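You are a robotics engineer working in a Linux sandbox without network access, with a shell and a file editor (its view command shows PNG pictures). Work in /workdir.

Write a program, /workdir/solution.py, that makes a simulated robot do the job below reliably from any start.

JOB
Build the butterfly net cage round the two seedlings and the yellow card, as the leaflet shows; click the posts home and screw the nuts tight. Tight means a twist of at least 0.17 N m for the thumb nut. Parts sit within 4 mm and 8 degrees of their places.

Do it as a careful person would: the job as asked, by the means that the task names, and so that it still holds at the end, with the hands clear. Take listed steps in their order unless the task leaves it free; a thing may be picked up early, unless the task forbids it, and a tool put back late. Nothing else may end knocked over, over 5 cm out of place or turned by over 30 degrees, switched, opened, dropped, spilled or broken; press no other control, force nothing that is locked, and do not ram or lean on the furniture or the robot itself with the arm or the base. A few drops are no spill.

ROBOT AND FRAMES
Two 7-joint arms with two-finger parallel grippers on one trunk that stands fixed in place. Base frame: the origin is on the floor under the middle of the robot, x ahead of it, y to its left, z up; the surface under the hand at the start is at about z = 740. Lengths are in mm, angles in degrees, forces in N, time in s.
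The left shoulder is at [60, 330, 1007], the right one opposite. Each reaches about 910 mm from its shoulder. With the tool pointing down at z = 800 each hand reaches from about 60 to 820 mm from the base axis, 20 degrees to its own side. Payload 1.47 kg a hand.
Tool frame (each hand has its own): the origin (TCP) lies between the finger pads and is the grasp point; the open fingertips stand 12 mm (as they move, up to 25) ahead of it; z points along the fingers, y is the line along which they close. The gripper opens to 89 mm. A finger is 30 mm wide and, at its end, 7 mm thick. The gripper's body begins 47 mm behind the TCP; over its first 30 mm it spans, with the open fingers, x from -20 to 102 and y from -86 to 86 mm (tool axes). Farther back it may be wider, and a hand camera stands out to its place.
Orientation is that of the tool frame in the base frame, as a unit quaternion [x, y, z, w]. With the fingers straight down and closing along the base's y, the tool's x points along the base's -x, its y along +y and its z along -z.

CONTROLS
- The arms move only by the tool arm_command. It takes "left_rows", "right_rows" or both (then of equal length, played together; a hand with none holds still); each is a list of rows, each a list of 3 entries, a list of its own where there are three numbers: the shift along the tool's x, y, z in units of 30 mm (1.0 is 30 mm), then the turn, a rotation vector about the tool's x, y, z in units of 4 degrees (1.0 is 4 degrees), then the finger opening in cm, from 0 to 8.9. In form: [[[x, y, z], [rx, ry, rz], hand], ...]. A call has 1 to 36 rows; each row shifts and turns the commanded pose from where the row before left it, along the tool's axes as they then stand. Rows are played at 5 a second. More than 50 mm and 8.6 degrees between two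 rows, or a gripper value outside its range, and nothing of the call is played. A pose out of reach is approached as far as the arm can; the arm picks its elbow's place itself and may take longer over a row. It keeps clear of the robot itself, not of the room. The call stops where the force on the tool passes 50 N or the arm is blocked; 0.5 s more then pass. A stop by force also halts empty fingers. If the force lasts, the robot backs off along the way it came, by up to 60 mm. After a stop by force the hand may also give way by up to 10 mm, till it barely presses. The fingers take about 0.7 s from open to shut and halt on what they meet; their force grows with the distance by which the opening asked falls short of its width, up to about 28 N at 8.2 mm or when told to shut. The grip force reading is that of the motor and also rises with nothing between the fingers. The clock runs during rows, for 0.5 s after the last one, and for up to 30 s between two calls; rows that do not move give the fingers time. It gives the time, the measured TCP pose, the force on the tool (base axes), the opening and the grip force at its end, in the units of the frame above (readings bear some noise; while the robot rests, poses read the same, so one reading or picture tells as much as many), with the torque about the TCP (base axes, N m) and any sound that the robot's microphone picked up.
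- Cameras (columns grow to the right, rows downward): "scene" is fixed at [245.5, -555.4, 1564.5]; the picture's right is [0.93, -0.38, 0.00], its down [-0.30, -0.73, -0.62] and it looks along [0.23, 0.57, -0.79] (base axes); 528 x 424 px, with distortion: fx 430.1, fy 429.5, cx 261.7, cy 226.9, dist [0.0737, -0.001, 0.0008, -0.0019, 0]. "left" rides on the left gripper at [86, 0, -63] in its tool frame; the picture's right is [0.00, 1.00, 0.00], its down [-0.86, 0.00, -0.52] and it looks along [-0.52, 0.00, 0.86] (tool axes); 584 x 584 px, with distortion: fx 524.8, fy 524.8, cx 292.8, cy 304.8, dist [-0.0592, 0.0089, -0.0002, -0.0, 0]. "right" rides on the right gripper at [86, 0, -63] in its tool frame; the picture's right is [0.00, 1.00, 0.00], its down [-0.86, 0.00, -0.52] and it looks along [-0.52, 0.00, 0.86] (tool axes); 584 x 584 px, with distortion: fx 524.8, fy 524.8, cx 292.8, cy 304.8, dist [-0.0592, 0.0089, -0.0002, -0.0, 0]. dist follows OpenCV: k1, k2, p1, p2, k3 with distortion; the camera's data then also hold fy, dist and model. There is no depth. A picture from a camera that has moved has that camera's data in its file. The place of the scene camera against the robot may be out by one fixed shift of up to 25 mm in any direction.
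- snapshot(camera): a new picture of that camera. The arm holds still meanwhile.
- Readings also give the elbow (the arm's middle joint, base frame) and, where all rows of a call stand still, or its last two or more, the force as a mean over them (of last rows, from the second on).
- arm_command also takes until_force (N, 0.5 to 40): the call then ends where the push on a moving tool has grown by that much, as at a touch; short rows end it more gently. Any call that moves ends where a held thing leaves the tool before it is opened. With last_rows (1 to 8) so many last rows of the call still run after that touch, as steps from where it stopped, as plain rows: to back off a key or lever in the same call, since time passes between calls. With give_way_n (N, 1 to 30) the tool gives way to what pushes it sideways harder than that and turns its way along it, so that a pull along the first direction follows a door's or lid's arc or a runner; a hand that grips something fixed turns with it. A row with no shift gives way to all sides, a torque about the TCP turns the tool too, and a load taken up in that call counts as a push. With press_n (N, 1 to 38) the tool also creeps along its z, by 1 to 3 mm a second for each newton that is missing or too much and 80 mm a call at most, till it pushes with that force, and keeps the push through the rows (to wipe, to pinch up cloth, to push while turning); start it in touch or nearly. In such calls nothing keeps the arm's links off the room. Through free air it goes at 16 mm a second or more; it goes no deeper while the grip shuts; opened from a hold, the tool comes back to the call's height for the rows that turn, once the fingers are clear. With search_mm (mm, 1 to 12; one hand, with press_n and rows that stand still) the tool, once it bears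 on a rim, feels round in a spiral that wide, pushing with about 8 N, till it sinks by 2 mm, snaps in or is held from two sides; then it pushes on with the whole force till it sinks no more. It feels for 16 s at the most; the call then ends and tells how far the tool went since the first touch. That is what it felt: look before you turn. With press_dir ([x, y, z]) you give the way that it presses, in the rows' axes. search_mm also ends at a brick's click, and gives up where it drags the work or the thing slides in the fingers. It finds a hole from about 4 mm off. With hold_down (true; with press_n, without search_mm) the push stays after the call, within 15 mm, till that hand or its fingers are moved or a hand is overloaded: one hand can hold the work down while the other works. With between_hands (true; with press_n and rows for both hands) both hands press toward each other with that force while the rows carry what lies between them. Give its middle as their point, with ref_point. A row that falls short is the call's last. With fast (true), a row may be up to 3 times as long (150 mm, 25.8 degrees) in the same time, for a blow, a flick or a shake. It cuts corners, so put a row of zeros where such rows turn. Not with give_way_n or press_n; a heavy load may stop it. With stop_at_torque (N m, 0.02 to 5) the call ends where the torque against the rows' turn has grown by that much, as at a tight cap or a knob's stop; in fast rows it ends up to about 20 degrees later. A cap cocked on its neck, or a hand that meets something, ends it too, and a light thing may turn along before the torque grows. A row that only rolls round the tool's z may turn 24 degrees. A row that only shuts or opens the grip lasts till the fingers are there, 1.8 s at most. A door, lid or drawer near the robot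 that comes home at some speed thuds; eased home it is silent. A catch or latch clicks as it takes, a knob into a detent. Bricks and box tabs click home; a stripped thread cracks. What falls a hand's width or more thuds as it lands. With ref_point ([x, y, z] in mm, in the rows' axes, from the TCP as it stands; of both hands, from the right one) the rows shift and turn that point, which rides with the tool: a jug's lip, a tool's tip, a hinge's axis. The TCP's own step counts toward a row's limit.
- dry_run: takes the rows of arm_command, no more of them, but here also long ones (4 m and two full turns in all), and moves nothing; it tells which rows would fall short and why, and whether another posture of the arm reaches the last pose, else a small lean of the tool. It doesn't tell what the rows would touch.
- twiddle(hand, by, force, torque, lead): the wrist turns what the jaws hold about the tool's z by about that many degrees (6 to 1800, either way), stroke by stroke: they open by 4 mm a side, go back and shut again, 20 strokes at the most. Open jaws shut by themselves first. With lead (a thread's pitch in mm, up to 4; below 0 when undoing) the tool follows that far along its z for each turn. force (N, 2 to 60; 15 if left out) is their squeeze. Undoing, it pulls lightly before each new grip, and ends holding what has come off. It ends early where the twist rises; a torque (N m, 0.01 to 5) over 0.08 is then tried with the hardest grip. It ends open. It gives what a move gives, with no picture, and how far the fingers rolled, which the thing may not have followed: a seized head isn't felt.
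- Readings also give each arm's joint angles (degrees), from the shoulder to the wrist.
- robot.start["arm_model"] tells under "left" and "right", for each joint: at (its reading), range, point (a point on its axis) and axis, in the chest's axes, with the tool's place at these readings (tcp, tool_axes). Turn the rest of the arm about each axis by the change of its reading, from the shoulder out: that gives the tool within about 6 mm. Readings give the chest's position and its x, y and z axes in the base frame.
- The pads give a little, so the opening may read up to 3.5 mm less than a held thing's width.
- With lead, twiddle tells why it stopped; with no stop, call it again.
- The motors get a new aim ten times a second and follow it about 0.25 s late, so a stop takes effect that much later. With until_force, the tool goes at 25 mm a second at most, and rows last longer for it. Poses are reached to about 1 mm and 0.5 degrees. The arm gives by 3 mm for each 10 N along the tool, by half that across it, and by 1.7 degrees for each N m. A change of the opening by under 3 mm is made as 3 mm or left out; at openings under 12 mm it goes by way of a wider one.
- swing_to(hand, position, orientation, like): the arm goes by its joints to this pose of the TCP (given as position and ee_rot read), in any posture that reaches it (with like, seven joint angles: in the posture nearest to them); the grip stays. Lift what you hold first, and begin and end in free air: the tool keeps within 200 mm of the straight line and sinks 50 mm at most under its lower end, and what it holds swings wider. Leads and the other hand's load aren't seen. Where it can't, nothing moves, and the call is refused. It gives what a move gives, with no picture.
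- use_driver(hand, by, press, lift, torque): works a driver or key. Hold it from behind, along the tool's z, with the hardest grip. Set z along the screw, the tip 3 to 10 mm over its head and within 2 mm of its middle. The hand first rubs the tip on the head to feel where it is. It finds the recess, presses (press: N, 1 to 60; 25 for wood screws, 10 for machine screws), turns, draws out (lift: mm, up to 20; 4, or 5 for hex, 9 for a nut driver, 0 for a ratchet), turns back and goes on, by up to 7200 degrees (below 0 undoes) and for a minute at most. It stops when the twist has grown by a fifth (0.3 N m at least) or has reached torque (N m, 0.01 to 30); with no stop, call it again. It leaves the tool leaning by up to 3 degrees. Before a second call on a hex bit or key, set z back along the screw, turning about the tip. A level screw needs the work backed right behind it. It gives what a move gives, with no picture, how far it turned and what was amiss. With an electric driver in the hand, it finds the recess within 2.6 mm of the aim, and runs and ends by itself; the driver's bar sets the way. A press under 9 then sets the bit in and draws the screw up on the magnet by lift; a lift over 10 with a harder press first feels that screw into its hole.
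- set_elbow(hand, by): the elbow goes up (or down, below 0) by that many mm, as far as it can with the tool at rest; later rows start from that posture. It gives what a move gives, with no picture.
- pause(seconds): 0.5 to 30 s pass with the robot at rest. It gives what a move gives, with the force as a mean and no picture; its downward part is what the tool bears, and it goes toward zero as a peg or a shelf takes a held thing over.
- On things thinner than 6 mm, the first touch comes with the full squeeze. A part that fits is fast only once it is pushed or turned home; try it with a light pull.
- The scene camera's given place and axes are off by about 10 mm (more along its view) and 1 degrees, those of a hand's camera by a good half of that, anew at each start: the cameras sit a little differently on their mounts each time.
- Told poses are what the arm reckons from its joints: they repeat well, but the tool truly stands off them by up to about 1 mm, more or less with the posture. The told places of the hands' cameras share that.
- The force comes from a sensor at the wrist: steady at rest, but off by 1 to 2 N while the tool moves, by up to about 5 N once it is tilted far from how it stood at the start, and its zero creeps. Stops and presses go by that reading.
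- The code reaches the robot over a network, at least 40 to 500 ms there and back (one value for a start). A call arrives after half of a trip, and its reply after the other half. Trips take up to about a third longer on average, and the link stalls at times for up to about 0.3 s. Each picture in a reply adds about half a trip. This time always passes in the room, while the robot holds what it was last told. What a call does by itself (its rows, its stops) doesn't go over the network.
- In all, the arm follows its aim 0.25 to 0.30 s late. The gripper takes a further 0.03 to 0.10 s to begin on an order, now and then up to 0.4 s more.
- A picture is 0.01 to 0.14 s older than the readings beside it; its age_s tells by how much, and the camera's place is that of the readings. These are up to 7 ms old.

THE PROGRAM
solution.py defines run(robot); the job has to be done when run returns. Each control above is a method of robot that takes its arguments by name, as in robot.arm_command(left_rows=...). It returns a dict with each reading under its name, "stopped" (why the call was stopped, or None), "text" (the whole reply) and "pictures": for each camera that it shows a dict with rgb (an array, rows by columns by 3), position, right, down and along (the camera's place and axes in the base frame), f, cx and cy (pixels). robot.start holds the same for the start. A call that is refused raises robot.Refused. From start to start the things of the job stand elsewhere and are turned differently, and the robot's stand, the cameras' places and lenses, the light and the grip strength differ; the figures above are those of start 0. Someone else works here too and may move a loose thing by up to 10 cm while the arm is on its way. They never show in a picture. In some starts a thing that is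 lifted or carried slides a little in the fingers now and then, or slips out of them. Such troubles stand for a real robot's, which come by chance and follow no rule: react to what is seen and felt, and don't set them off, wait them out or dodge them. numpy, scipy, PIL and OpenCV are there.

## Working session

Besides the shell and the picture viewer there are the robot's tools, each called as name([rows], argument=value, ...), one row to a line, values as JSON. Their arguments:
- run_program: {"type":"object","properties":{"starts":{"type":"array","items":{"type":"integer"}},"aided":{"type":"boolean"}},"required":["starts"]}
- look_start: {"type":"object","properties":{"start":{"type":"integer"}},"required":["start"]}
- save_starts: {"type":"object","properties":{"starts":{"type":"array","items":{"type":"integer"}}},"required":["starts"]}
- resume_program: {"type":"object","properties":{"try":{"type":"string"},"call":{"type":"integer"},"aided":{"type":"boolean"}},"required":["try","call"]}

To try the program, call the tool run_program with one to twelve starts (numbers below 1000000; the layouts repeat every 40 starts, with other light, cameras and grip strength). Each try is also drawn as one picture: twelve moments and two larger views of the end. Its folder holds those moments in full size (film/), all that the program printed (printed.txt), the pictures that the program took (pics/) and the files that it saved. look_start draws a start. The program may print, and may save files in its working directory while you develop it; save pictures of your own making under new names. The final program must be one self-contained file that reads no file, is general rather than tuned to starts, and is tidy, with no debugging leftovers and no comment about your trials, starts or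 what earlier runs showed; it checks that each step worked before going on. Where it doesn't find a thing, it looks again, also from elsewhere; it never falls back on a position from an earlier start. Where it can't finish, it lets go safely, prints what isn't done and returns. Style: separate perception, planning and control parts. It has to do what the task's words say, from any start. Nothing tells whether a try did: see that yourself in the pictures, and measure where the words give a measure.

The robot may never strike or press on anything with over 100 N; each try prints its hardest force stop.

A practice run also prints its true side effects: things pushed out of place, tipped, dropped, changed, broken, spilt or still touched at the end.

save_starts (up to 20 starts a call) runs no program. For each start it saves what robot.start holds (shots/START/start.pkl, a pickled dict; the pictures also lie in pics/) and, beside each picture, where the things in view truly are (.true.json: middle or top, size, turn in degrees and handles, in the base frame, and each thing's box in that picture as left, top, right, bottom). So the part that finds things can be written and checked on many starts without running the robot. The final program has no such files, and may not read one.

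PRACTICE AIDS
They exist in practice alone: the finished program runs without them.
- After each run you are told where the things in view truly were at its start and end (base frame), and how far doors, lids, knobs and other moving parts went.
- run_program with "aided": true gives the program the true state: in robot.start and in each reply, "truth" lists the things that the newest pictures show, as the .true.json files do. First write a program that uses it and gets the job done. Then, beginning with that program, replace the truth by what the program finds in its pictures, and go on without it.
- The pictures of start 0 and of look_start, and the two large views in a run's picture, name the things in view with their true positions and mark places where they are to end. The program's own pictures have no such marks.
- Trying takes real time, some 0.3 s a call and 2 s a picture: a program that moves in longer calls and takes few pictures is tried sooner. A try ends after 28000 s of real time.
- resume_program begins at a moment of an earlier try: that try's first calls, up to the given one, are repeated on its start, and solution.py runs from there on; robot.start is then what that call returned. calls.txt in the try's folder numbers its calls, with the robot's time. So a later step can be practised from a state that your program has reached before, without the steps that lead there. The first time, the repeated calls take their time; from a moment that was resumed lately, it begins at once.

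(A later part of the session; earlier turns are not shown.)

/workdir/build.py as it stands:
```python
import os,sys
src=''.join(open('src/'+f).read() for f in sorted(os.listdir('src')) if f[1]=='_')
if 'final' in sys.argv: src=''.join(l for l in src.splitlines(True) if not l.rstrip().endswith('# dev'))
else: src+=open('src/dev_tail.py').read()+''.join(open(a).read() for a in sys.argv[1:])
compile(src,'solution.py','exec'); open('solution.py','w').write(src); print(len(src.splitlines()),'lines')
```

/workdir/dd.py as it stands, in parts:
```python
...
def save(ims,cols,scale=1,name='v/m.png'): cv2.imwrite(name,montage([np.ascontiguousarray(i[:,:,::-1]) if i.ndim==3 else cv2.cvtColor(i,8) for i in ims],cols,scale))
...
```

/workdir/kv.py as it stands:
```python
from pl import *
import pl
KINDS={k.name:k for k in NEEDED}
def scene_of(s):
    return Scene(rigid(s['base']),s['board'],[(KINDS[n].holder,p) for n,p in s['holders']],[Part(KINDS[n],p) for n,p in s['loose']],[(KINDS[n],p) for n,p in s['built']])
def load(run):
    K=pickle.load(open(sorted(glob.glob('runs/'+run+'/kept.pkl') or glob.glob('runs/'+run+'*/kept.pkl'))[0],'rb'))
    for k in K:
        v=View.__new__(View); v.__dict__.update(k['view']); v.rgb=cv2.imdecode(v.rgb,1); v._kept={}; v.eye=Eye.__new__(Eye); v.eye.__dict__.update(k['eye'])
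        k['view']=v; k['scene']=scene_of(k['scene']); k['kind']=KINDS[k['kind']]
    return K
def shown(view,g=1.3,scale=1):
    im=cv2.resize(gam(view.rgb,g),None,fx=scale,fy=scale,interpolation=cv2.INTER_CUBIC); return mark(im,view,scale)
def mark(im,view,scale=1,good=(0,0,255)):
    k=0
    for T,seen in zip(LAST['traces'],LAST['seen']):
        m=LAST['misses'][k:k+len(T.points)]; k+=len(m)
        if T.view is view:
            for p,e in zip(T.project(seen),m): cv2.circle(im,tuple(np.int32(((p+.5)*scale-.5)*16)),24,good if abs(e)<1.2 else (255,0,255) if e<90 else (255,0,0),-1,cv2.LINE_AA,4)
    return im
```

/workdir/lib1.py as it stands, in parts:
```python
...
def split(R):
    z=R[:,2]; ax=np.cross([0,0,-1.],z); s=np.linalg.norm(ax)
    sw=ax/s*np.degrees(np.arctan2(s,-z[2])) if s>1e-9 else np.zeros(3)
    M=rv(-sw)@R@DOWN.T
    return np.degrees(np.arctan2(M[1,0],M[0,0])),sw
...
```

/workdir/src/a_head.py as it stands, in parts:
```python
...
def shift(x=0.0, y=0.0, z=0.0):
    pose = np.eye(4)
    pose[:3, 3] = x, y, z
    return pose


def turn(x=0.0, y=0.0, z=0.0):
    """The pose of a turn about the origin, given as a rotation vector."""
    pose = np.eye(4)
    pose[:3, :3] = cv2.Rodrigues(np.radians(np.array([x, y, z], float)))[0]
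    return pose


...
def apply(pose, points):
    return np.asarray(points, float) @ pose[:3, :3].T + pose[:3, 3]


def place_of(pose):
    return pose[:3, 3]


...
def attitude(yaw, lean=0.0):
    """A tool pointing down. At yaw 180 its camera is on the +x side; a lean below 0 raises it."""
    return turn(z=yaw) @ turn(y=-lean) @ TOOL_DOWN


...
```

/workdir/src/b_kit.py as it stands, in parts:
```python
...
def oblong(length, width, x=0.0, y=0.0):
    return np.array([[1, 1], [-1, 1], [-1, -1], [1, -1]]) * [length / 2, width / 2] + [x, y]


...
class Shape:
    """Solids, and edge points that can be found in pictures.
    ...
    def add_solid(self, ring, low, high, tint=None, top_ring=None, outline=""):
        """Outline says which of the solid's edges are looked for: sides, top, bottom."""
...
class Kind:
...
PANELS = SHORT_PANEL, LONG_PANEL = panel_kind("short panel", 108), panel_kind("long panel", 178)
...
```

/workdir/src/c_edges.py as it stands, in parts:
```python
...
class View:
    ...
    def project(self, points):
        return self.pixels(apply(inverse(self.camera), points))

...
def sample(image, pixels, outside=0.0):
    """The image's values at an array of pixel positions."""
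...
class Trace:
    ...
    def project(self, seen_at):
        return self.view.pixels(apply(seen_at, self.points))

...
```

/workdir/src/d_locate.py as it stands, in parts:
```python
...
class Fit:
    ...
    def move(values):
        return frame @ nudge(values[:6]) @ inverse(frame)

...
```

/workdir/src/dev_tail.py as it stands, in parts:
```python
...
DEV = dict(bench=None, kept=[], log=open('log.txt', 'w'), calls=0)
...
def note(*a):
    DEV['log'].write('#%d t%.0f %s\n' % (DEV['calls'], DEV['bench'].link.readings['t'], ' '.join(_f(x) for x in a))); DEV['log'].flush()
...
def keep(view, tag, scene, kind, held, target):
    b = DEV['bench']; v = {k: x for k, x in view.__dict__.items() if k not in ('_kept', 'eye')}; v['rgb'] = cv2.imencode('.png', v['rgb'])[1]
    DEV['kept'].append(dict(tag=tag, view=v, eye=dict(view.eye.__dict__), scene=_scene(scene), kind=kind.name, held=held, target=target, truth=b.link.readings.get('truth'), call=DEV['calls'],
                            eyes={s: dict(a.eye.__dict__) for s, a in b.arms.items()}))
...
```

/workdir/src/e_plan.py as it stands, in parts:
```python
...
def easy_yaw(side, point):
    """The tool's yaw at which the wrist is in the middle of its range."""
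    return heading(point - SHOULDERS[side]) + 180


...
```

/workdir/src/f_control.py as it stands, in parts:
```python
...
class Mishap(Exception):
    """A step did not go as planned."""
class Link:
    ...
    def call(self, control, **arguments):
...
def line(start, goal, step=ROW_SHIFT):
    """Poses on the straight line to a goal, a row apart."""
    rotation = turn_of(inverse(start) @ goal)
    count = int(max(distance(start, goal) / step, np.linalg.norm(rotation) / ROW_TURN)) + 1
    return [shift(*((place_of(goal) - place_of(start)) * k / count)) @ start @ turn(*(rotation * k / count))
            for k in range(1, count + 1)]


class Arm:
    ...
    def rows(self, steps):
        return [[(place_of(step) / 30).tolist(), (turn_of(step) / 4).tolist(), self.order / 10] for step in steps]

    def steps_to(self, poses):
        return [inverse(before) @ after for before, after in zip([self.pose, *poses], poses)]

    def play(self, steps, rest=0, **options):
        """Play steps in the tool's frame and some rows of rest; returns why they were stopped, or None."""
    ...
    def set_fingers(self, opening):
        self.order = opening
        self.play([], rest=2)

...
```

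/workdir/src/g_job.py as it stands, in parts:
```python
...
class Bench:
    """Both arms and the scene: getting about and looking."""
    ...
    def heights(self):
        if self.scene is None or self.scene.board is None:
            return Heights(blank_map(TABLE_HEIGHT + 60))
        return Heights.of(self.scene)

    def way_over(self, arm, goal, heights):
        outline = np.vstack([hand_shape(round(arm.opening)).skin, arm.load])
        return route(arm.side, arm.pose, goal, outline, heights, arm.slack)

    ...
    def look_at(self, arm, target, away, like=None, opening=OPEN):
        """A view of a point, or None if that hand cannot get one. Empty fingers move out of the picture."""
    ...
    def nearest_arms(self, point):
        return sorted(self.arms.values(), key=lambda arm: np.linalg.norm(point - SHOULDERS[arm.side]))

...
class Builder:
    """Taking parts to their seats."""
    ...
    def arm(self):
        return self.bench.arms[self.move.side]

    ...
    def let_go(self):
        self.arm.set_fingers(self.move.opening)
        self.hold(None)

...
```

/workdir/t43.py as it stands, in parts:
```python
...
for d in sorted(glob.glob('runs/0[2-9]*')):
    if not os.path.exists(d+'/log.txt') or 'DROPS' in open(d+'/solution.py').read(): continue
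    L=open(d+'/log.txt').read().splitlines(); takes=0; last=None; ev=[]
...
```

resume_program(try="041_start192", call=411, aided=true)

```text
start 192: the program ran to its end; ended at 728 s after 105 calls; force stops 0; side effects: none; picture: runs/046_start192/film.png
truly, at the start (base frame, mm): yellow pest card middle [589.0, -435.0, 789.0], turned -90.0 degrees; cauliflower seedling middle [544.0, 94.0, 794.0], turned 44.0 degrees; cauliflower seedling middle [482.0, -97.0, 794.0], turned 12.0 degrees; long net panel middle [729.0, -340.0, 799.0], turned -90.0 degrees; long net panel middle [674.0, -340.0, 799.0], turned -90.0 degrees; short net panel middle [619.0, -305.0, 799.0], turned -90.0 degrees; short net panel middle [564.0, -305.0, 799.0], turned -90.0 degrees; net roof middle [679.0, 205.0, 771.0], turned -90.0 degrees; corner post middle [479.0, -240.0, 814.0], turned -90.0 degrees; corner post middle [479.0, -305.0, 814.0], turned -90.0 degrees; corner post middle [479.0, -370.0, 814.0], turned -90.0 degrees; corner post middle [479.0, -435.0, 814.0], turned -90.0 degrees; thumb nut middle [404.0, -86.0, 752.0], turned -93.0 degrees; thumb nut middle [448.0, -168.0, 757.0], turned 14.0 degrees; thumb nut middle [481.0, -5.0, 757.0], turned -140.0 degrees; thumb nut middle [445.0, 349.0, 757.0], turned 65.0 degrees
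truly, at the end (base frame, mm): yellow pest card middle [617.0, -72.0, 794.0], turned 0.0 degrees; cauliflower seedling middle [617.0, -22.0, 799.0], turned 59.0 degrees; cauliflower seedling middle [618.0, -117.0, 799.0], turned -19.0 degrees; long net panel middle [732.0, -343.0, 799.0], turned -90.0 degrees; long net panel middle [677.0, -342.0, 799.0], turned -90.0 degrees; short net panel middle [623.0, -307.0, 799.0], turned -90.0 degrees; short net panel middle [509.0, 110.0, 752.0], turned -97.0 degrees; net roof middle [687.0, 203.0, 771.0], turned -90.0 degrees; corner post middle [676.0, 27.0, 820.0], turned 0.0 degrees; corner post middle [558.0, -164.0, 820.0], turned 0.0 degrees; corner post middle [678.0, -163.0, 820.0], turned 0.0 degrees; thumb nut middle [437.0, 89.0, 757.0], turned 15.0 degrees; thumb nut middle [453.0, -168.0, 757.0], turned 13.0 degrees; thumb nut middle [487.0, -6.0, 757.0], turned -141.0 degrees; cage board middle [600.0, -71.0, 756.0], turned -91.0 degrees; cage base middle [617.0, -69.0, 759.0], turned -90.0 degrees
-4 10 751.9 0.0 753.0 [0.  0.1 9.7] 0.0 stopped in row 5 (le ([517.0, 110.0, 752.0], -97.0, 90)
-8 5 754.1 0.0 752.8 [-2.2  1.6  7.3] 0.0 stopped in row 4 (le ([508.0, 110.0, 752.0], -97.0, 90)
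-12 5 754.4 0.0 752.5 [-1.5  1.6  4.9] 0.0 stopped in row 3 (le ([502.0, 110.0, 752.0], -97.0, 90)
-16 5 754.8 0.0 752.5 [-1.5  1.2  4.6] 0.0  ([497.0, 111.0, 752.0], -97.0, 90)
0 12 750.8 0.0 753.5 [-0.6  0.6 13.3] 0.0 stopped in row 6 (le ([499.0, 111.0, 752.0], -97.0, 90)
8 8 751.5 0.0 752.8 [-1.2  1.   8.3] 0.0 stopped in row 4 (le ([503.0, 111.0, 752.0], -97.0, 90)
15 8 752.9 0.0 751.8 [-2.8  1.7  9.4] 0.0  ([509.0, 110.0, 752.0], -97.0, 90)
```

```bash
cd /workdir && cat > x_data.py <<'E'

import random
_take, _travel, _check = Builder.take, Bench.travel, Builder.check_seat
class Stop(Exception): pass
def plan_drops(robot):
    rng = random.Random(int(sum(robot.start['left_position']) * 10) + SEED)
    DEV['rng'] = rng; DEV['drops'] = {}
    for kinds, n in KINDS_TO_DROP:
        DEV['drops'][kinds] = rng.randrange(n)
def take(self, move):
    _take(self, move); DEV['builder'] = self
    for kinds in list(DEV['drops']):
        if move.part.kind in kinds:
            DEV['drops'][kinds] -= 1
            if DEV['drops'][kinds] < 0: del DEV['drops'][kinds]; DEV['drop'] = min(1.0, DEV['rng'].uniform(0.15, 1.15))
def travel(self, arm, goal):
    if DEV.get('drop') and len(arm.load):
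        f = DEV.pop('drop'); way = self.way_over(arm, goal, self.heights())
        steps = arm.steps_to([p for a, b in zip([arm.pose, *way], way) for p in line(a, b)]) + [shift()] * 3
        n = max(1, int(f * (len(steps) - 2))); rows = arm.rows(steps[:n]); order = arm.order; arm.order = arm.opening + 9
        rows += arm.rows(steps[n:n + 2])
        for i in range(0, len(rows), 36): self.link.call('arm_command', **{f'{arm.side}_rows': rows[i:i + 36]})
        arm.play([], rest=3); arm.set_fingers(order)
        b = DEV['builder']; note('DROPPED', b.move.part.kind.name, f, place_of(arm.pose @ b.held))
        if not COLLECT: raise Mishap('dropped on purpose')
        where = place_of(arm.pose @ b.held); kind = b.move.part.kind; held = arm.pose @ b.held; b.let_go()
        target = np.array([*where[:2], 790.]); first = self.nearest_arms(target)[0]
        for by, lean in ((-60, 0), (0, -31), (60, 0), (0, -60)):
            v = self.look_at(first, target, 380, attitude(easy_yaw(first.side, target) + by, lean))
            if v: keep(v, 'drop', self.scene, kind, held, None)
        if not DEV['drops']: raise Stop()
        self.scene.built.append((Kind('none', Shape().add_solid(oblong(1, 1), -5, -4), 0, 0, ()), None)) if False else None
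        raise Skip()
    _travel(self, arm, goal)
class Skip(Exception): pass
_attempt = Builder.attempt
def attempt(self, step, *a):
    try: _attempt(self, step, *a)
    except Skip: pass
Builder.take, Bench.travel, Builder.attempt = take, travel, attempt
_run2 = _run
def _run(robot):
    plan_drops(robot)
    try: _run2(robot)
    except Stop: pass
E
cat > x_cfg.py <<'E'

SEED, COLLECT = 1, True
KINDS_TO_DROP = [(PANELS, 4)]
Builder.check_seat = lambda *a: None
Builder.lay_out_nuts = lambda *a: True
E
python3 build.py x_data.py x_cfg.py
```

```text
2255 lines
```

run_program(starts=[200,202,204,206,207,208,209,211,212,214,215,218], aided=true)

```text
start 200: the program ran to its end; ended at 753 s after 439 calls; force stops 0; side effects: none; picture: runs/047_start200/film.png
truly, at the start (base frame, mm): yellow pest card middle [489.0, -385.0, 789.0], turned -90.0 degrees; cauliflower seedling middle [439.0, 170.0, 794.0], turned -90.0 degrees; cauliflower seedling middle [370.0, 54.0, 794.0], turned 178.0 degrees; long net panel middle [629.0, -290.0, 799.0], turned -90.0 degrees; long net panel middle [574.0, -290.0, 799.0], turned -90.0 degrees; short net panel middle [519.0, -255.0, 799.0], turned -90.0 degrees; short net panel middle [464.0, -255.0, 799.0], turned -90.0 degrees; net roof middle [579.0, 255.0, 771.0], turned -90.0 degrees; corner post middle [379.0, -190.0, 814.0], turned -90.0 degrees; corner post middle [379.0, -255.0, 814.0], turned -90.0 degrees; corner post middle [379.0, -320.0, 814.0], turned -90.0 degrees; corner post middle [379.0, -385.0, 814.0], turned -90.0 degrees; thumb nut middle [441.0, 369.0, 757.0], turned -46.0 degrees; thumb nut middle [348.0, 418.0, 751.0], turned -13.0 degrees; thumb nut middle [394.0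, 392.0, 757.0], turned -23.0 degrees; thumb nut middle [342.0, 187.0, 757.0], turned 1.0 degrees
truly, at the end (base frame, mm): yellow pest card middle [515.0, -15.0, 794.0], turned 0.0 degrees; cauliflower seedling middle [516.0, 29.0, 799.0], turned -90.0 degrees; cauliflower seedling middle [516.0, -65.0, 799.0], turned 162.0 degrees; long net panel middle [629.0, -290.0, 799.0], turned -90.0 degrees; long net panel middle [569.0, -229.0, 773.0], turned -94.0 degrees; short net panel middle [516.0, -112.0, 817.0], turned -180.0 degrees; short net panel middle [515.0, 78.0, 817.0], turned -180.0 degrees; net roof middle [580.0, 255.0, 771.0], turned -90.0 degrees; corner post middle [576.0, 78.0, 820.0], turned 0.0 degrees; corner post middle [576.0, -112.0, 820.0], turned -90.0 degrees; corner post middle [456.0, -113.0, 820.0], turned -90.0 degrees; corner post middle [456.0, 77.0, 820.0], turned 0.0 degrees; thumb nut middle [442.0, 369.0, 757.0], turned -46.0 degrees; thumb nut middle [348.0, 418.0, 751.0], turned -13.0 degrees; thumb nut middle [395.0, 392.0, 757.0], turned -23.0 degrees; thumb nut middle [343.0, 187.0, 757.0], turned 1.0 degrees

start 202: the program ran to its end; ended at 701 s after 479 calls; force stops 1, the hardest at 50 N; side effects: none; picture: runs/047_start202/film.png
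truly, at the start (base frame, mm): yellow pest card middle [539.0, -385.0, 789.0], turned -90.0 degrees; cauliflower seedling middle [489.0, 170.0, 794.0], turned -90.0 degrees; cauliflower seedling middle [436.0, -39.0, 794.0], turned -97.0 degrees; long net panel middle [679.0, -290.0, 799.0], turned -90.0 degrees; long net panel middle [624.0, -290.0, 799.0], turned -90.0 degrees; short net panel middle [569.0, -255.0, 799.0], turned -90.0 degrees; short net panel middle [514.0, -255.0, 799.0], turned -90.0 degrees; net roof middle [629.0, 255.0, 771.0], turned -90.0 degrees; corner post middle [429.0, -190.0, 814.0], turned -90.0 degrees; corner post middle [429.0, -255.0, 814.0], turned -90.0 degrees; corner post middle [429.0, -320.0, 814.0], turned -90.0 degrees; corner post middle [429.0, -385.0, 814.0], turned -90.0 degrees; thumb nut middle [429.0, 404.0, 757.0], turned -87.0 degrees; thumb nut middle [479.0, 323.0, 757.0], turned 12.0 degrees; thumb nut middle [465.0, 260.0, 757.0], turned 131.0 degrees; thumb nut middle [485.0, 425.0, 752.0], turned -180.0 degrees
truly, at the end (base frame, mm): yellow pest card middle [566.0, -17.0, 794.0], turned 0.0 degrees; cauliflower seedling middle [566.0, 29.0, 799.0], turned -75.0 degrees; cauliflower seedling middle [566.0, -64.0, 799.0], turned -112.0 degrees; long net panel middle [555.0, -335.0, 773.0], turned 86.0 degrees; long net panel middle [626.0, -17.0, 817.0], turned -90.0 degrees; short net panel middle [565.0, -111.0, 817.0], turned 180.0 degrees; short net panel middle [565.0, 78.0, 817.0], turned 180.0 degrees; net roof middle [630.0, 255.0, 771.0], turned -90.0 degrees; corner post middle [625.0, -112.0, 820.0], turned 180.0 degrees; corner post middle [626.0, 78.0, 820.0], turned 0.0 degrees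; corner post middle [506.0, 78.0, 820.0], turned 0.0 degrees; corner post middle [505.0, -112.0, 820.0], turned 0.0 degrees; thumb nut middle [430.0, 404.0, 757.0], turned -87.0 degrees; thumb nut middle [480.0, 323.0, 757.0], turned 12.0 degrees; thumb nut middle [466.0, 260.0, 757.0], turned 131.0 degrees; thumb nut middle [485.0, 425.0, 752.0], turned -180.0 degrees

start 204: the program ran to its end; ended at 740 s after 429 calls; force stops 1, the hardest at 50 N; side effects: none; picture: runs/047_start204/film.png
truly, at the start (base frame, mm): yellow pest card middle [639.0, -385.0, 789.0], turned -90.0 degrees; cauliflower seedling middle [589.0, 170.0, 794.0], turned -90.0 degrees; cauliflower seedling middle [494.0, 395.0, 794.0], turned -90.0 degrees; long net panel middle [779.0, -290.0, 799.0], turned -90.0 degrees; long net panel middle [724.0, -290.0, 799.0], turned -90.0 degrees; short net panel middle [669.0, -255.0, 799.0], turned -90.0 degrees; short net panel middle [614.0, -255.0, 799.0], turned -90.0 degrees; net roof middle [729.0, 255.0, 771.0], turned -90.0 degrees; corner post middle [529.0, -190.0, 814.0], turned -90.0 degrees; corner post middle [529.0, -255.0, 814.0], turned -90.0 degrees; corner post middle [529.0, -320.0, 814.0], turned -90.0 degrees; corner post middle [529.0, -385.0, 814.0], turned -90.0 degrees; thumb nut middle [528.0, -81.0, 757.0], turned -153.0 degrees; thumb nut middle [524.0, 102.0, 757.0], turned 86.0 degrees; thumb nut middle [602.0, 346.0, 757.0], turned -60.0 degrees; thumb nut middle [498.0, 163.0, 757.0], turned -157.0 degrees
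truly, at the end (base frame, mm): yellow pest card middle [670.0, -23.0, 794.0], turned 0.0 degrees; cauliflower seedling middle [670.0, -67.0, 799.0], turned -150.0 degrees; cauliflower seedling middle [670.0, 27.0, 799.0], turned -47.0 degrees; long net panel middle [780.0, -290.0, 799.0], turned -90.0 degrees; long net panel middle [767.0, -27.0, 789.0], turned 0.0 degrees; short net panel middle [670.0, 75.0, 817.0], turned -180.0 degrees; short net panel middle [669.0, -115.0, 817.0], turned -180.0 degrees; net roof middle [730.0, 255.0, 771.0], turned -90.0 degrees; corner post middle [730.0, -115.0, 820.0], turned -180.0 degrees; corner post middle [729.0, 75.0, 820.0], turned 0.0 degrees; corner post middle [609.0, 75.0, 820.0], turned 1.0 degrees; corner post middle [610.0, -115.0, 820.0], turned 0.0 degrees; thumb nut middle [529.0, -80.0, 757.0], turned -153.0 degrees; thumb nut middle [525.0, 103.0, 757.0], turned 86.0 degrees; thumb nut middle [603.0, 347.0, 757.0], turned -60.0 degrees; cage base middle [670.0, -20.0, 759.0], turned -90.0 degrees

start 206: the program ran to its end; ended at 539 s after 399 calls; force stops 1, the hardest at 61 N; side effects: none; picture: runs/047_start206/film.png
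truly, at the start (base frame, mm): yellow pest card middle [539.0, -385.0, 789.0], turned -90.0 degrees; cauliflower seedling middle [456.0, 173.0, 794.0], turned 27.0 degrees; cauliflower seedling middle [507.0, 289.0, 794.0], turned -7.0 degrees; long net panel middle [679.0, -290.0, 799.0], turned -90.0 degrees; long net panel middle [624.0, -290.0, 799.0], turned -90.0 degrees; short net panel middle [569.0, -255.0, 799.0], turned -90.0 degrees; short net panel middle [514.0, -255.0, 799.0], turned -90.0 degrees; net roof middle [629.0, 255.0, 771.0], turned -90.0 degrees; corner post middle [429.0, -190.0, 814.0], turned -90.0 degrees; corner post middle [429.0, -255.0, 814.0], turned -90.0 degrees; corner post middle [429.0, -320.0, 814.0], turned -90.0 degrees; corner post middle [429.0, -385.0, 814.0], turned -90.0 degrees; thumb nut middle [384.0, 19.0, 757.0], turned -6.0 degrees; thumb nut middle [409.0, 347.0, 757.0], turned -167.0 degrees; thumb nut middle [391.0, 397.0, 757.0], turned -179.0 degrees; thumb nut middle [370.0, 101.0, 757.0], turned -11.0 degrees
truly, at the end (base frame, mm): yellow pest card middle [567.0, -12.0, 794.0], turned 0.0 degrees; cauliflower seedling middle [568.0, 32.0, 799.0], turned 41.0 degrees; cauliflower seedling middle [567.0, -63.0, 799.0], turned -68.0 degrees; long net panel middle [679.0, -290.0, 799.0], turned -90.0 degrees; long net panel middle [624.0, -290.0, 799.0], turned -90.0 degrees; short net panel middle [504.0, -186.0, 770.0], turned 79.0 degrees; short net panel middle [567.0, 81.0, 817.0], turned 180.0 degrees; net roof middle [630.0, 255.0, 771.0], turned -90.0 degrees; corner post middle [627.0, 80.0, 820.0], turned 0.0 degrees; corner post middle [627.0, -110.0, 820.0], turned 180.0 degrees; corner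 post middle [507.0, -110.0, 820.0], turned -90.0 degrees; corner post middle [507.0, 80.0, 819.0], turned 90.0 degrees; thumb nut middle [384.0, 19.0, 757.0], turned -6.0 degrees; thumb nut middle [410.0, 347.0, 757.0], turned -168.0 degrees; thumb nut middle [392.0, 397.0, 757.0], turned -179.0 degrees; thumb nut middle [371.0, 101.0, 757.0], turned -11.0 degrees

start 207: the program ran to its end; ended at 620 s after 410 calls; force stops 0; side effects: none; picture: runs/047_start207/film.png
truly, at the start (base frame, mm): yellow pest card middle [489.0, -435.0, 789.0], turned -90.0 degrees; cauliflower seedling middle [439.0, 120.0, 794.0], turned -90.0 degrees; cauliflower seedling middle [398.0, 189.0, 794.0], turned -172.0 degrees; long net panel middle [629.0, -340.0, 799.0], turned -90.0 degrees; long net panel middle [574.0, -340.0, 799.0], turned -90.0 degrees; short net panel middle [519.0, -305.0, 799.0], turned -90.0 degrees; short net panel middle [464.0, -305.0, 799.0], turned -90.0 degrees; net roof middle [579.0, 205.0, 771.0], turned -90.0 degrees; corner post middle [379.0, -240.0, 814.0], turned -90.0 degrees; corner post middle [379.0, -305.0, 814.0], turned -90.0 degrees; corner post middle [379.0, -370.0, 814.0], turned -90.0 degrees; corner post middle [379.0, -435.0, 814.0], turned -90.0 degrees; thumb nut middle [374.0, 131.0, 757.0], turned 69.0 degrees; thumb nut middle [325.0, 48.0, 757.0], turned -166.0 degrees; thumb nut middle [308.0, 180.0, 750.0], turned -19.0 degrees; thumb nut middle [360.0, -34.0, 757.0], turned 154.0 degrees
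truly, at the end (base frame, mm): yellow pest card middle [515.0, -72.0, 794.0], turned 0.0 degrees; cauliflower seedling middle [515.0, -120.0, 799.0], turned -119.0 degrees; cauliflower seedling middle [515.0, -25.0, 799.0], turned -172.0 degrees; long net panel middle [629.0, -340.0, 799.0], turned -90.0 degrees; long net panel middle [574.0, -340.0, 799.0], turned -90.0 degrees; short net panel middle [515.0, 24.0, 817.0], turned -180.0 degrees; short net panel middle [515.0, -166.0, 818.0], turned -180.0 degrees; net roof middle [579.0, 205.0, 771.0], turned -90.0 degrees; corner post middle [574.0, 23.0, 820.0], turned 0.0 degrees; corner post middle [455.0, -167.0, 820.0], turned -90.0 degrees; corner post middle [454.0, 23.0, 820.0], turned 0.0 degrees; corner post middle [575.0, -167.0, 820.0], turned 0.0 degrees; thumb nut middle [374.0, 131.0, 757.0], turned 69.0 degrees; thumb nut middle [325.0, 48.0, 757.0], turned -166.0 degrees; thumb nut middle [308.0, 180.0, 750.0], turned -19.0 degrees; thumb nut middle [360.0, -34.0, 757.0], turned 154.0 degrees

start 208: the program ran to its end; ended at 549 s after 358 calls; force stops 1, the hardest at 60 N; side effects: none; picture: runs/047_start208/film.png
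truly, at the start (base frame, mm): yellow pest card middle [439.0, -285.0, 789.0], turned -90.0 degrees; cauliflower seedling middle [389.0, 270.0, 794.0], turned -90.0 degrees; cauliflower seedling middle [327.0, 480.0, 794.0], turned -5.0 degrees; long net panel middle [579.0, -190.0, 799.0], turned -90.0 degrees; long net panel middle [524.0, -190.0, 799.0], turned -90.0 degrees; short net panel middle [469.0, -155.0, 799.0], turned -90.0 degrees; short net panel middle [414.0, -155.0, 799.0], turned -90.0 degrees; net roof middle [529.0, 355.0, 771.0], turned -90.0 degrees; corner post middle [329.0, -90.0, 814.0], turned -90.0 degrees; corner post middle [329.0, -155.0, 814.0], turned -90.0 degrees; corner post middle [329.0, -220.0, 814.0], turned -90.0 degrees; corner post middle [329.0, -285.0, 814.0], turned -90.0 degrees; thumb nut middle [346.0, -23.0, 757.0], turned -101.0 degrees; thumb nut middle [387.0, 411.0, 757.0], turned 118.0 degrees; thumb nut middle [360.0, 326.0, 757.0], turned -171.0 degrees; thumb nut middle [251.0, 206.0, 747.0], turned 59.0 degrees
truly, at the end (base frame, mm): yellow pest card middle [468.0, 79.0, 794.0], turned 179.0 degrees; cauliflower seedling middle [469.0, 126.0, 799.0], turned -76.0 degrees; cauliflower seedling middle [467.0, 32.0, 799.0], turned -96.0 degrees; long net panel middle [580.0, -190.0, 799.0], turned -90.0 degrees; long net panel middle [525.0, -190.0, 799.0], turned -90.0 degrees; short net panel middle [471.0, -155.0, 800.0], turned -90.0 degrees; short net panel middle [451.0, -115.0, 797.0], turned -91.0 degrees; net roof middle [530.0, 355.0, 771.0], turned -90.0 degrees; corner post middle [410.0, 175.0, 820.0], turned -1.0 degrees; corner post middle [530.0, 173.0, 820.0], turned -1.0 degrees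; corner post middle [526.0, -17.0, 820.0], turned -91.0 degrees; corner post middle [406.0, -15.0, 820.0], turned -91.0 degrees; thumb nut middle [347.0, -23.0, 757.0], turned -101.0 degrees; thumb nut middle [388.0, 411.0, 757.0], turned 118.0 degrees; thumb nut middle [361.0, 326.0, 757.0], turned -171.0 degrees; thumb nut middle [251.0, 206.0, 747.0], turned 59.0 degrees

start 209: the program ran to its end; ended at 625 s after 410 calls; force stops 0; side effects: none; picture: runs/047_start209/film.png
truly, at the start (base frame, mm): yellow pest card middle [539.0, -335.0, 789.0], turned -90.0 degrees; cauliflower seedling middle [445.0, 63.0, 794.0], turned 90.0 degrees; cauliflower seedling middle [459.0, 263.0, 794.0], turned 46.0 degrees; long net panel middle [679.0, -240.0, 799.0], turned -90.0 degrees; long net panel middle [624.0, -240.0, 799.0], turned -90.0 degrees; short net panel middle [569.0, -205.0, 799.0], turned -90.0 degrees; short net panel middle [514.0, -205.0, 799.0], turned -90.0 degrees; net roof middle [629.0, 305.0, 771.0], turned -90.0 degrees; corner post middle [429.0, -140.0, 814.0], turned -90.0 degrees; corner post middle [429.0, -205.0, 814.0], turned -90.0 degrees; corner post middle [429.0, -270.0, 814.0], turned -90.0 degrees; corner post middle [429.0, -335.0, 814.0], turned -90.0 degrees; thumb nut middle [688.0, 89.0, 757.0], turned -135.0 degrees; thumb nut middle [412.0, 331.0, 757.0], turned 28.0 degrees; thumb nut middle [345.0, 57.0, 752.0], turned -95.0 degrees; thumb nut middle [436.0, 446.0, 757.0], turned -23.0 degrees
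truly, at the end (base frame, mm): yellow pest card middle [567.0, 31.0, 794.0], turned 0.0 degrees; cauliflower seedling middle [567.0, 78.0, 799.0], turned 105.0 degrees; cauliflower seedling middle [567.0, -17.0, 799.0], turned 1.0 degrees; long net panel middle [679.0, -240.0, 799.0], turned -90.0 degrees; long net panel middle [624.0, -240.0, 799.0], turned -90.0 degrees; short net panel middle [564.0, -200.0, 775.0], turned -90.0 degrees; short net panel middle [566.0, 125.0, 817.0], turned 0.0 degrees; net roof middle [629.0, 305.0, 771.0], turned -90.0 degrees; corner post middle [626.0, -64.0, 820.0], turned -91.0 degrees; corner post middle [626.0, 126.0, 820.0], turned 0.0 degrees; corner post middle [506.0, 126.0, 819.0], turned -90.0 degrees; corner post middle [506.0, -64.0, 820.0], turned -90.0 degrees; thumb nut middle [688.0, 89.0, 757.0], turned -135.0 degrees; thumb nut middle [412.0, 331.0, 757.0], turned 28.0 degrees; thumb nut middle [345.0, 57.0, 752.0], turned -95.0 degrees; thumb nut middle [436.0, 446.0, 757.0], turned -23.0 degrees

start 211: the program ran to its end; ended at 624 s after 362 calls; force stops 1, the hardest at 53 N; side effects: none; picture: runs/047_start211/film.png
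truly, at the start (base frame, mm): yellow pest card middle [639.0, -385.0, 789.0], turned -90.0 degrees; cauliflower seedling middle [589.0, 170.0, 794.0], turned -90.0 degrees; cauliflower seedling middle [589.0, 356.0, 794.0], turned -33.0 degrees; long net panel middle [779.0, -290.0, 799.0], turned -90.0 degrees; long net panel middle [724.0, -290.0, 799.0], turned -90.0 degrees; short net panel middle [669.0, -255.0, 799.0], turned -90.0 degrees; short net panel middle [614.0, -255.0, 799.0], turned -90.0 degrees; net roof middle [729.0, 255.0, 771.0], turned -90.0 degrees; corner post middle [529.0, -190.0, 814.0], turned -90.0 degrees; corner post middle [529.0, -255.0, 814.0], turned -90.0 degrees; corner post middle [529.0, -320.0, 814.0], turned -90.0 degrees; corner post middle [529.0, -385.0, 814.0], turned -90.0 degrees; thumb nut middle [457.0, 88.0, 750.0], turned 82.0 degrees; thumb nut middle [485.0, 132.0, 757.0], turned -177.0 degrees; thumb nut middle [471.0, 28.0, 757.0], turned 153.0 degrees; cage base middle [664.0, -20.0, 759.0], turned -90.0 degrees
truly, at the end (base frame, mm): yellow pest card middle [668.0, -15.0, 794.0], turned 0.0 degrees; cauliflower seedling middle [670.0, 29.0, 799.0], turned -15.0 degrees; cauliflower seedling middle [668.0, -65.0, 799.0], turned -109.0 degrees; long net panel middle [780.0, -290.0, 799.0], turned -90.0 degrees; long net panel middle [725.0, -290.0, 799.0], turned -90.0 degrees; short net panel middle [670.0, -255.0, 799.0], turned -90.0 degrees; short net panel middle [652.0, -163.0, 799.0], turned -148.0 degrees; net roof middle [730.0, 255.0, 771.0], turned -90.0 degrees; corner post middle [728.0, 77.0, 820.0], turned 0.0 degrees; corner post middle [729.0, -113.0, 820.0], turned -180.0 degrees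; corner post middle [609.0, -113.0, 820.0], turned -90.0 degrees; corner post middle [608.0, 77.0, 820.0], turned 91.0 degrees; thumb nut middle [458.0, 87.0, 749.0], turned 81.0 degrees; thumb nut middle [472.0, 28.0, 757.0], turned 153.0 degrees; cage board middle [645.0, -20.0, 756.0], turned -90.0 degrees; cage base middle [669.0, -18.0, 759.0], turned -90.0 degrees

start 212: the program ran to its end; ended at 685 s after 410 calls; force stops 0; side effects: none; picture: runs/047_start212/film.png
truly, at the start (base frame, mm): yellow pest card middle [589.0, -285.0, 789.0], turned -90.0 degrees; cauliflower seedling middle [539.0, 270.0, 794.0], turned -90.0 degrees; cauliflower seedling middle [441.0, 81.0, 794.0], turned -98.0 degrees; long net panel middle [729.0, -190.0, 799.0], turned -90.0 degrees; long net panel middle [674.0, -190.0, 799.0], turned -90.0 degrees; short net panel middle [619.0, -155.0, 799.0], turned -90.0 degrees; short net panel middle [564.0, -155.0, 799.0], turned -90.0 degrees; net roof middle [679.0, 355.0, 771.0], turned -90.0 degrees; corner post middle [479.0, -90.0, 814.0], turned -90.0 degrees; corner post middle [479.0, -155.0, 814.0], turned -90.0 degrees; corner post middle [479.0, -220.0, 814.0], turned -90.0 degrees; corner post middle [479.0, -285.0, 814.0], turned -90.0 degrees; thumb nut middle [404.0, 209.0, 752.0], turned -94.0 degrees; thumb nut middle [402.0, 395.0, 752.0], turned -90.0 degrees; thumb nut middle [503.0, 348.0, 757.0], turned -114.0 degrees; thumb nut middle [575.0, 427.0, 757.0], turned -125.0 degrees
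truly, at the end (base frame, mm): yellow pest card middle [617.0, 78.0, 794.0], turned 180.0 degrees; cauliflower seedling middle [617.0, 128.0, 799.0], turned -26.0 degrees; cauliflower seedling middle [618.0, 33.0, 799.0], turned -128.0 degrees; long net panel middle [729.0, -190.0, 799.0], turned -90.0 degrees; long net panel middle [674.0, -190.0, 799.0], turned -90.0 degrees; short net panel middle [595.0, 83.0, 818.0], turned -88.0 degrees; short net panel middle [617.0, -14.0, 817.0], turned -180.0 degrees; net roof middle [679.0, 355.0, 771.0], turned -90.0 degrees; corner post middle [677.0, -14.0, 820.0], turned -90.0 degrees; corner post middle [677.0, 176.0, 820.0], turned 0.0 degrees; corner post middle [557.0, 176.0, 820.0], turned -90.0 degrees; corner post middle [557.0, -14.0, 820.0], turned -90.0 degrees; thumb nut middle [404.0, 209.0, 752.0], turned -94.0 degrees; thumb nut middle [402.0, 395.0, 752.0], turned -90.0 degrees; thumb nut middle [503.0, 348.0, 757.0], turned -114.0 degrees; thumb nut middle [575.0, 427.0, 757.0], turned -125.0 degrees

start 214: the program ran to its end; ended at 784 s after 453 calls; force stops 0; side effects: none; picture: runs/047_start214/film.png
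truly, at the start (base frame, mm): yellow pest card middle [489.0, -285.0, 789.0], turned -90.0 degrees; cauliflower seedling middle [452.0, 250.0, 794.0], turned -135.0 degrees; cauliflower seedling middle [337.0, 96.0, 794.0], turned -131.0 degrees; long net panel middle [629.0, -190.0, 799.0], turned -90.0 degrees; long net panel middle [574.0, -190.0, 799.0], turned -90.0 degrees; short net panel middle [519.0, -155.0, 799.0], turned -90.0 degrees; short net panel middle [464.0, -155.0, 799.0], turned -90.0 degrees; net roof middle [579.0, 355.0, 771.0], turned -90.0 degrees; corner post middle [379.0, -90.0, 814.0], turned -90.0 degrees; corner post middle [379.0, -155.0, 814.0], turned -90.0 degrees; corner post middle [379.0, -220.0, 814.0], turned -90.0 degrees; corner post middle [379.0, -285.0, 814.0], turned -90.0 degrees; thumb nut middle [342.0, 508.0, 757.0], turned 32.0 degrees; thumb nut middle [465.0, 368.0, 757.0], turned 75.0 degrees; thumb nut middle [338.0, 251.0, 757.0], turned 26.0 degrees; thumb nut middle [454.0, 444.0, 757.0], turned -45.0 degrees
truly, at the end (base frame, mm): yellow pest card middle [507.0, 81.0, 794.0], turned -179.0 degrees; cauliflower seedling middle [507.0, 33.0, 799.0], turned -178.0 degrees; cauliflower seedling middle [507.0, 128.0, 799.0], turned -130.0 degrees; long net panel middle [630.0, -190.0, 800.0], turned -90.0 degrees; long net panel middle [601.0, -187.0, 811.0], turned -90.0 degrees; short net panel middle [506.0, 175.0, 817.0], turned 1.0 degrees; short net panel middle [509.0, -15.0, 817.0], turned 1.0 degrees; net roof middle [579.0, 355.0, 771.0], turned -90.0 degrees; corner post middle [449.0, -15.0, 820.0], turned -89.0 degrees; corner post middle [566.0, 176.0, 820.0], turned 1.0 degrees; corner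 post middle [569.0, -14.0, 820.0], turned -89.0 degrees; corner post middle [446.0, 175.0, 820.0], turned 1.0 degrees; thumb nut middle [342.0, 508.0, 757.0], turned 32.0 degrees; thumb nut middle [465.0, 368.0, 757.0], turned 75.0 degrees; thumb nut middle [338.0, 251.0, 757.0], turned 26.0 degrees; thumb nut middle [454.0, 444.0, 757.0], turned -45.0 degrees

start 215: the program ran to its end; ended at 796 s after 483 calls; force stops 1, the hardest at 55 N; side effects: none; picture: runs/047_start215/film.png
truly, at the start (base frame, mm): yellow pest card middle [439.0, -285.0, 789.0], turned -90.0 degrees; cauliflower seedling middle [389.0, 270.0, 794.0], turned -90.0 degrees; cauliflower seedling middle [332.0, 107.0, 794.0], turned -141.0 degrees; long net panel middle [579.0, -190.0, 799.0], turned -90.0 degrees; long net panel middle [524.0, -190.0, 799.0], turned -90.0 degrees; short net panel middle [469.0, -155.0, 799.0], turned -90.0 degrees; short net panel middle [414.0, -155.0, 799.0], turned -90.0 degrees; net roof middle [529.0, 355.0, 771.0], turned -90.0 degrees; corner post middle [329.0, -90.0, 814.0], turned -90.0 degrees; corner post middle [329.0, -155.0, 814.0], turned -90.0 degrees; corner post middle [329.0, -220.0, 814.0], turned -90.0 degrees; corner post middle [329.0, -285.0, 814.0], turned -90.0 degrees; thumb nut middle [293.0, -4.0, 757.0], turned 146.0 degrees; thumb nut middle [258.0, 216.0, 750.0], turned 106.0 degrees; thumb nut middle [283.0, 390.0, 757.0], turned -13.0 degrees; thumb nut middle [316.0, 476.0, 757.0], turned 40.0 degrees
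truly, at the end (base frame, mm): yellow pest card middle [468.0, 82.0, 794.0], turned 180.0 degrees; cauliflower seedling middle [468.0, 34.0, 799.0], turned -136.0 degrees; cauliflower seedling middle [468.0, 129.0, 799.0], turned -126.0 degrees; long net panel middle [536.0, -307.0, 767.0], turned 98.0 degrees; long net panel middle [528.0, 82.0, 817.0], turned -90.0 degrees; short net panel middle [467.0, -14.0, 817.0], turned 0.0 degrees; short net panel middle [468.0, 176.0, 817.0], turned 0.0 degrees; net roof middle [530.0, 355.0, 771.0], turned -90.0 degrees; corner post middle [408.0, 177.0, 820.0], turned 0.0 degrees; corner post middle [528.0, 176.0, 820.0], turned 0.0 degrees; corner post middle [527.0, -14.0, 820.0], turned -91.0 degrees; corner post middle [407.0, -13.0, 820.0], turned -90.0 degrees; thumb nut middle [294.0, -3.0, 757.0], turned 145.0 degrees; thumb nut middle [259.0, 216.0, 749.0], turned 106.0 degrees; thumb nut middle [284.0, 391.0, 757.0], turned -14.0 degrees; thumb nut middle [317.0, 477.0, 757.0], turned 40.0 degrees

start 218: the program ran to its end; ended at 640 s after 398 calls; force stops 1, the hardest at 50 N; side effects: none; picture: runs/047_start218/film.png
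truly, at the start (base frame, mm): yellow pest card middle [489.0, -235.0, 789.0], turned -90.0 degrees; cauliflower seedling middle [439.0, 320.0, 794.0], turned -90.0 degrees; cauliflower seedling middle [461.0, 513.0, 794.0], turned 92.0 degrees; long net panel middle [629.0, -140.0, 799.0], turned -90.0 degrees; long net panel middle [574.0, -140.0, 799.0], turned -90.0 degrees; short net panel middle [519.0, -105.0, 799.0], turned -90.0 degrees; short net panel middle [464.0, -105.0, 799.0], turned -90.0 degrees; net roof middle [579.0, 405.0, 771.0], turned -90.0 degrees; corner post middle [379.0, -40.0, 814.0], turned -90.0 degrees; corner post middle [379.0, -105.0, 814.0], turned -90.0 degrees; corner post middle [379.0, -170.0, 814.0], turned -90.0 degrees; corner post middle [379.0, -235.0, 814.0], turned -90.0 degrees; thumb nut middle [418.0, 427.0, 757.0], turned -169.0 degrees; thumb nut middle [309.0, 427.0, 750.0], turned 89.0 degrees; thumb nut middle [362.0, 347.0, 757.0], turned 59.0 degrees; cage base middle [514.0, 130.0, 759.0], turned -90.0 degrees
truly, at the end (base frame, mm): yellow pest card middle [518.0, 129.0, 794.0], turned -2.0 degrees; cauliflower seedling middle [521.0, 176.0, 799.0], turned -32.0 degrees; cauliflower seedling middle [517.0, 83.0, 799.0], turned 0.0 degrees; long net panel middle [629.0, -140.0, 799.0], turned -90.0 degrees; long net panel middle [574.0, -140.0, 799.0], turned -90.0 degrees; short net panel middle [515.0, 34.0, 817.0], turned -1.0 degrees; short net panel middle [521.0, 225.0, 817.0], turned -2.0 degrees; net roof middle [579.0, 405.0, 771.0], turned -90.0 degrees; corner post middle [461.0, 226.0, 820.0], turned -92.0 degrees; corner post middle [455.0, 36.0, 820.0], turned -91.0 degrees; corner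 post middle [575.0, 33.0, 820.0], turned -2.0 degrees; corner post middle [581.0, 223.0, 820.0], turned -2.0 degrees; thumb nut middle [322.0, 279.0, 757.0], turned -88.0 degrees; thumb nut middle [418.0, 427.0, 757.0], turned -169.0 degrees; thumb nut middle [309.0, 427.0, 750.0], turned 89.0 degrees; thumb nut middle [362.0, 347.0, 757.0], turned 59.0 degrees
```

```bash
cd /workdir && cat > t44.py <<'E'
from kv import *
ims=[]
for d in sorted(glob.glob('runs/'+sys.argv[1]+'*')):
    K=[k for k in load(d[5:]) if k['tag']=='drop']
    if not K: print(d,'no drop'); continue
    for g in range(0,len(K),4):
        k=K[g+int(sys.argv[2])] if len(K)>g+int(sys.argv[2]) else K[g]
        im=cv2.resize(gam(k['view'].rgb,1.2),(380,380),interpolation=cv2.INTER_AREA); cv2.putText(im,d[-3:]+' '+k['kind'].name,(4,16),0,.55,(255,255,0),2); ims.append(im)
        print(d[-3:],[l.split('DROPPED')[1].strip() for l in open(d+'/log.txt') if 'DROPPED' in l][g//4],K[g]['call'],len(K))
save(ims,4)
E
python3 t44.py 047 0
```

```text
200 long panel 0.21 [ 574.3 -241.7  867.3] 424 4
202 long panel 0.58 [ 576.3 -126.5  929.5] 464 4
204 long panel 1.00 [724.3 -22.8 927.7] 414 4
206 short panel 0.89 [ 566.  -115.9  929.5] 384 4
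207 short panel 1.00 [513.   24.8 929.3] 395 4
208 short panel 0.29 [425.9 -85.1 941.3] 343 4
209 short panel 0.27 [ 567.7 -160.1  828.5] 395 4
211 short panel 0.66 [ 651.2 -154.3  925. ] 347 4
212 short panel 0.78 [612.2 130.2 939.6] 395 4
214 long panel 0.15 [ 571.9 -148.8  828.4] 438 4
215 long panel 0.48 [493.9 -53.3 929.7] 468 4
218 short panel 1.00 [514.9  34.  928.8] 383 4
```

View /workdir/v/m.png

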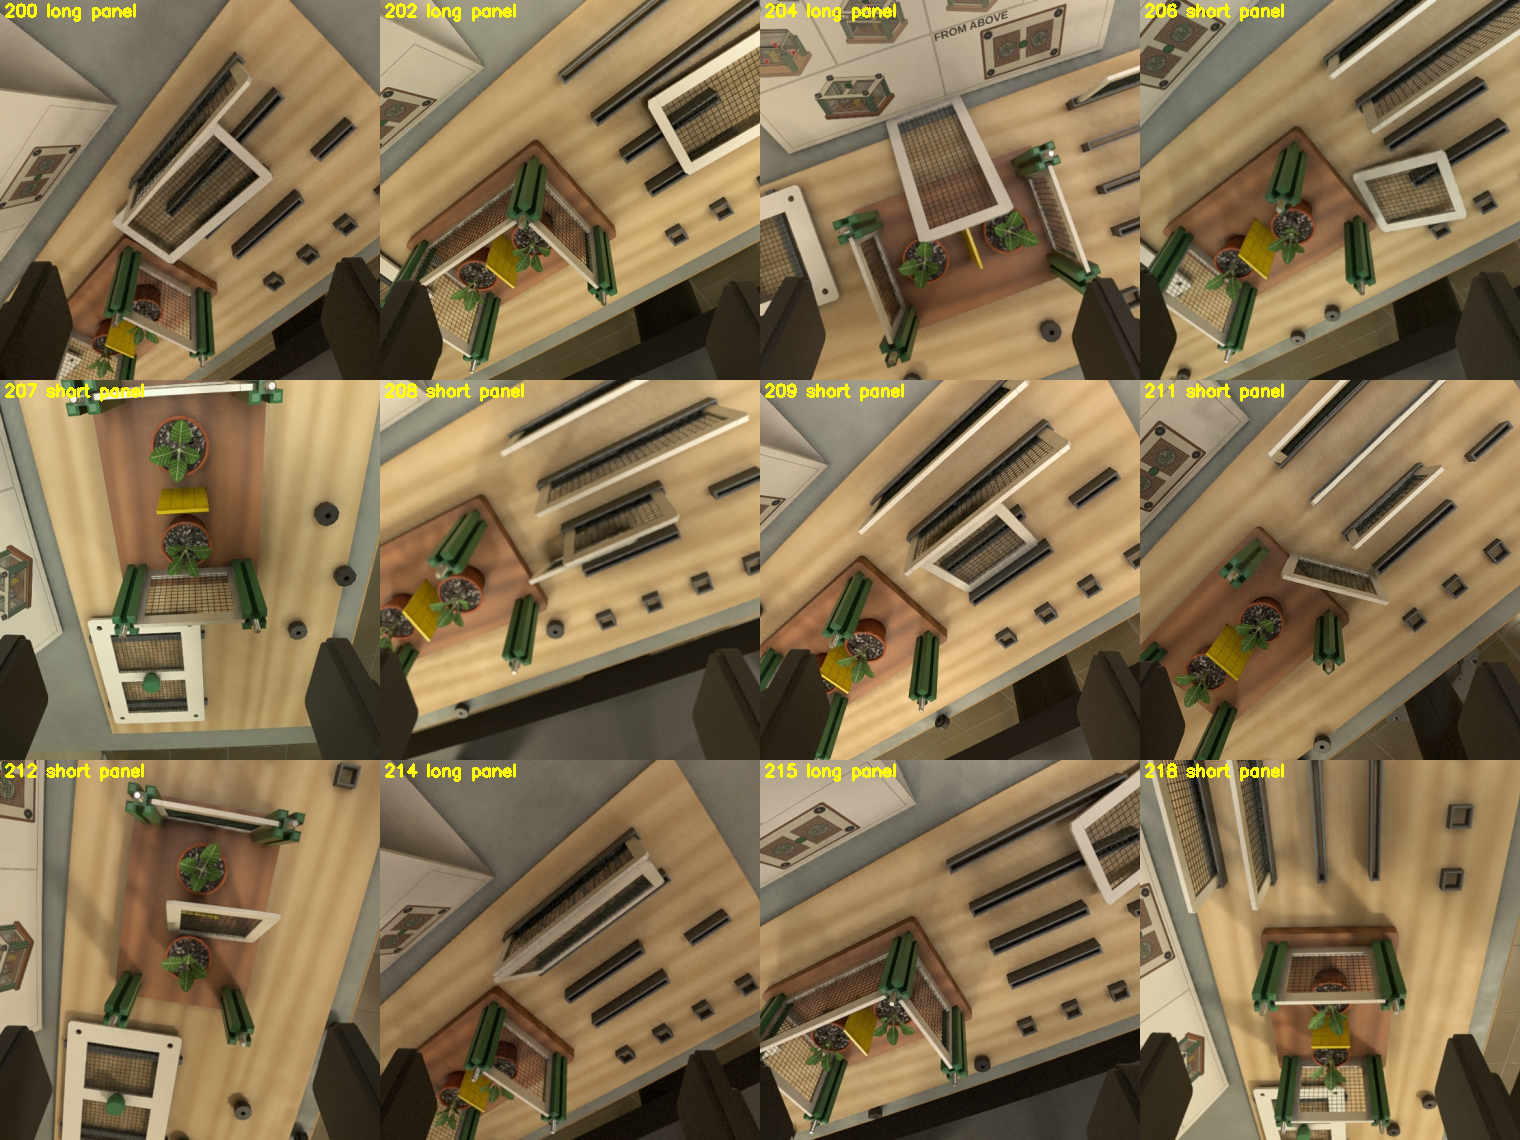

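```bash
cd /workdir && cat > t45.py <<'E'
from kv import *
def ortho(v,P,w,h,s=5):
    xs,ys=np.meshgrid(np.arange(-w*s/2,w*s/2)/s,np.arange(-h*s/2,h*s/2)/s)
    pts=apply(P,np.column_stack([xs.ravel(),-ys.ravel(),0*xs.ravel()]))
    im=sample(v.rgb,v.project(pts).reshape(*xs.shape,2)).copy(); im=gam(im,1.3)
    for x in range(-100,101,10):
        cv2.line(im,(int(w*s/2+x*s),0),(int(w*s/2+x*s),8),(0,0,255),1); cv2.line(im,(0,int(h*s/2+x*s)),(8,int(h*s/2+x*s)),(0,0,255),1)
    return im
k=load('043_start192')[0]; a=ortho(k['view'],shift(524,115,754)@turn(z=-96),130,125)
k=load('042_start192')[0]; b=ortho(k['view'],shift(473,152,753)@turn(z=58),70,125)
k=[k for k in load('047_start200') if k['tag']=='drop'][1]; print([t for t in k['truth'] if 'long' in t['name']])
c=cv2.resize(gam(k['view'].rgb,1.2),(625,625))
cv2.imwrite('v/m.png',np.hstack([a,b,c])[:,:,::-1])
E
python3 t45.py
```

```text
[{'name': 'long net panel', 'centre': [629.0, -290.0, 799.0], 'size': [178.0, 4.0, 99.0], 'yaw': -90.0, 'tilt': 0, 'foot_top_z': [750.0, 849.0]}, {'name': 'long net panel', 'centre': [569.0, -229.0, 773.0], 'size': [178.0, 4.0, 99.0], 'yaw': -94.0, 'tilt': 89, 'foot_top_z': [770.0, 777.0]}]
```

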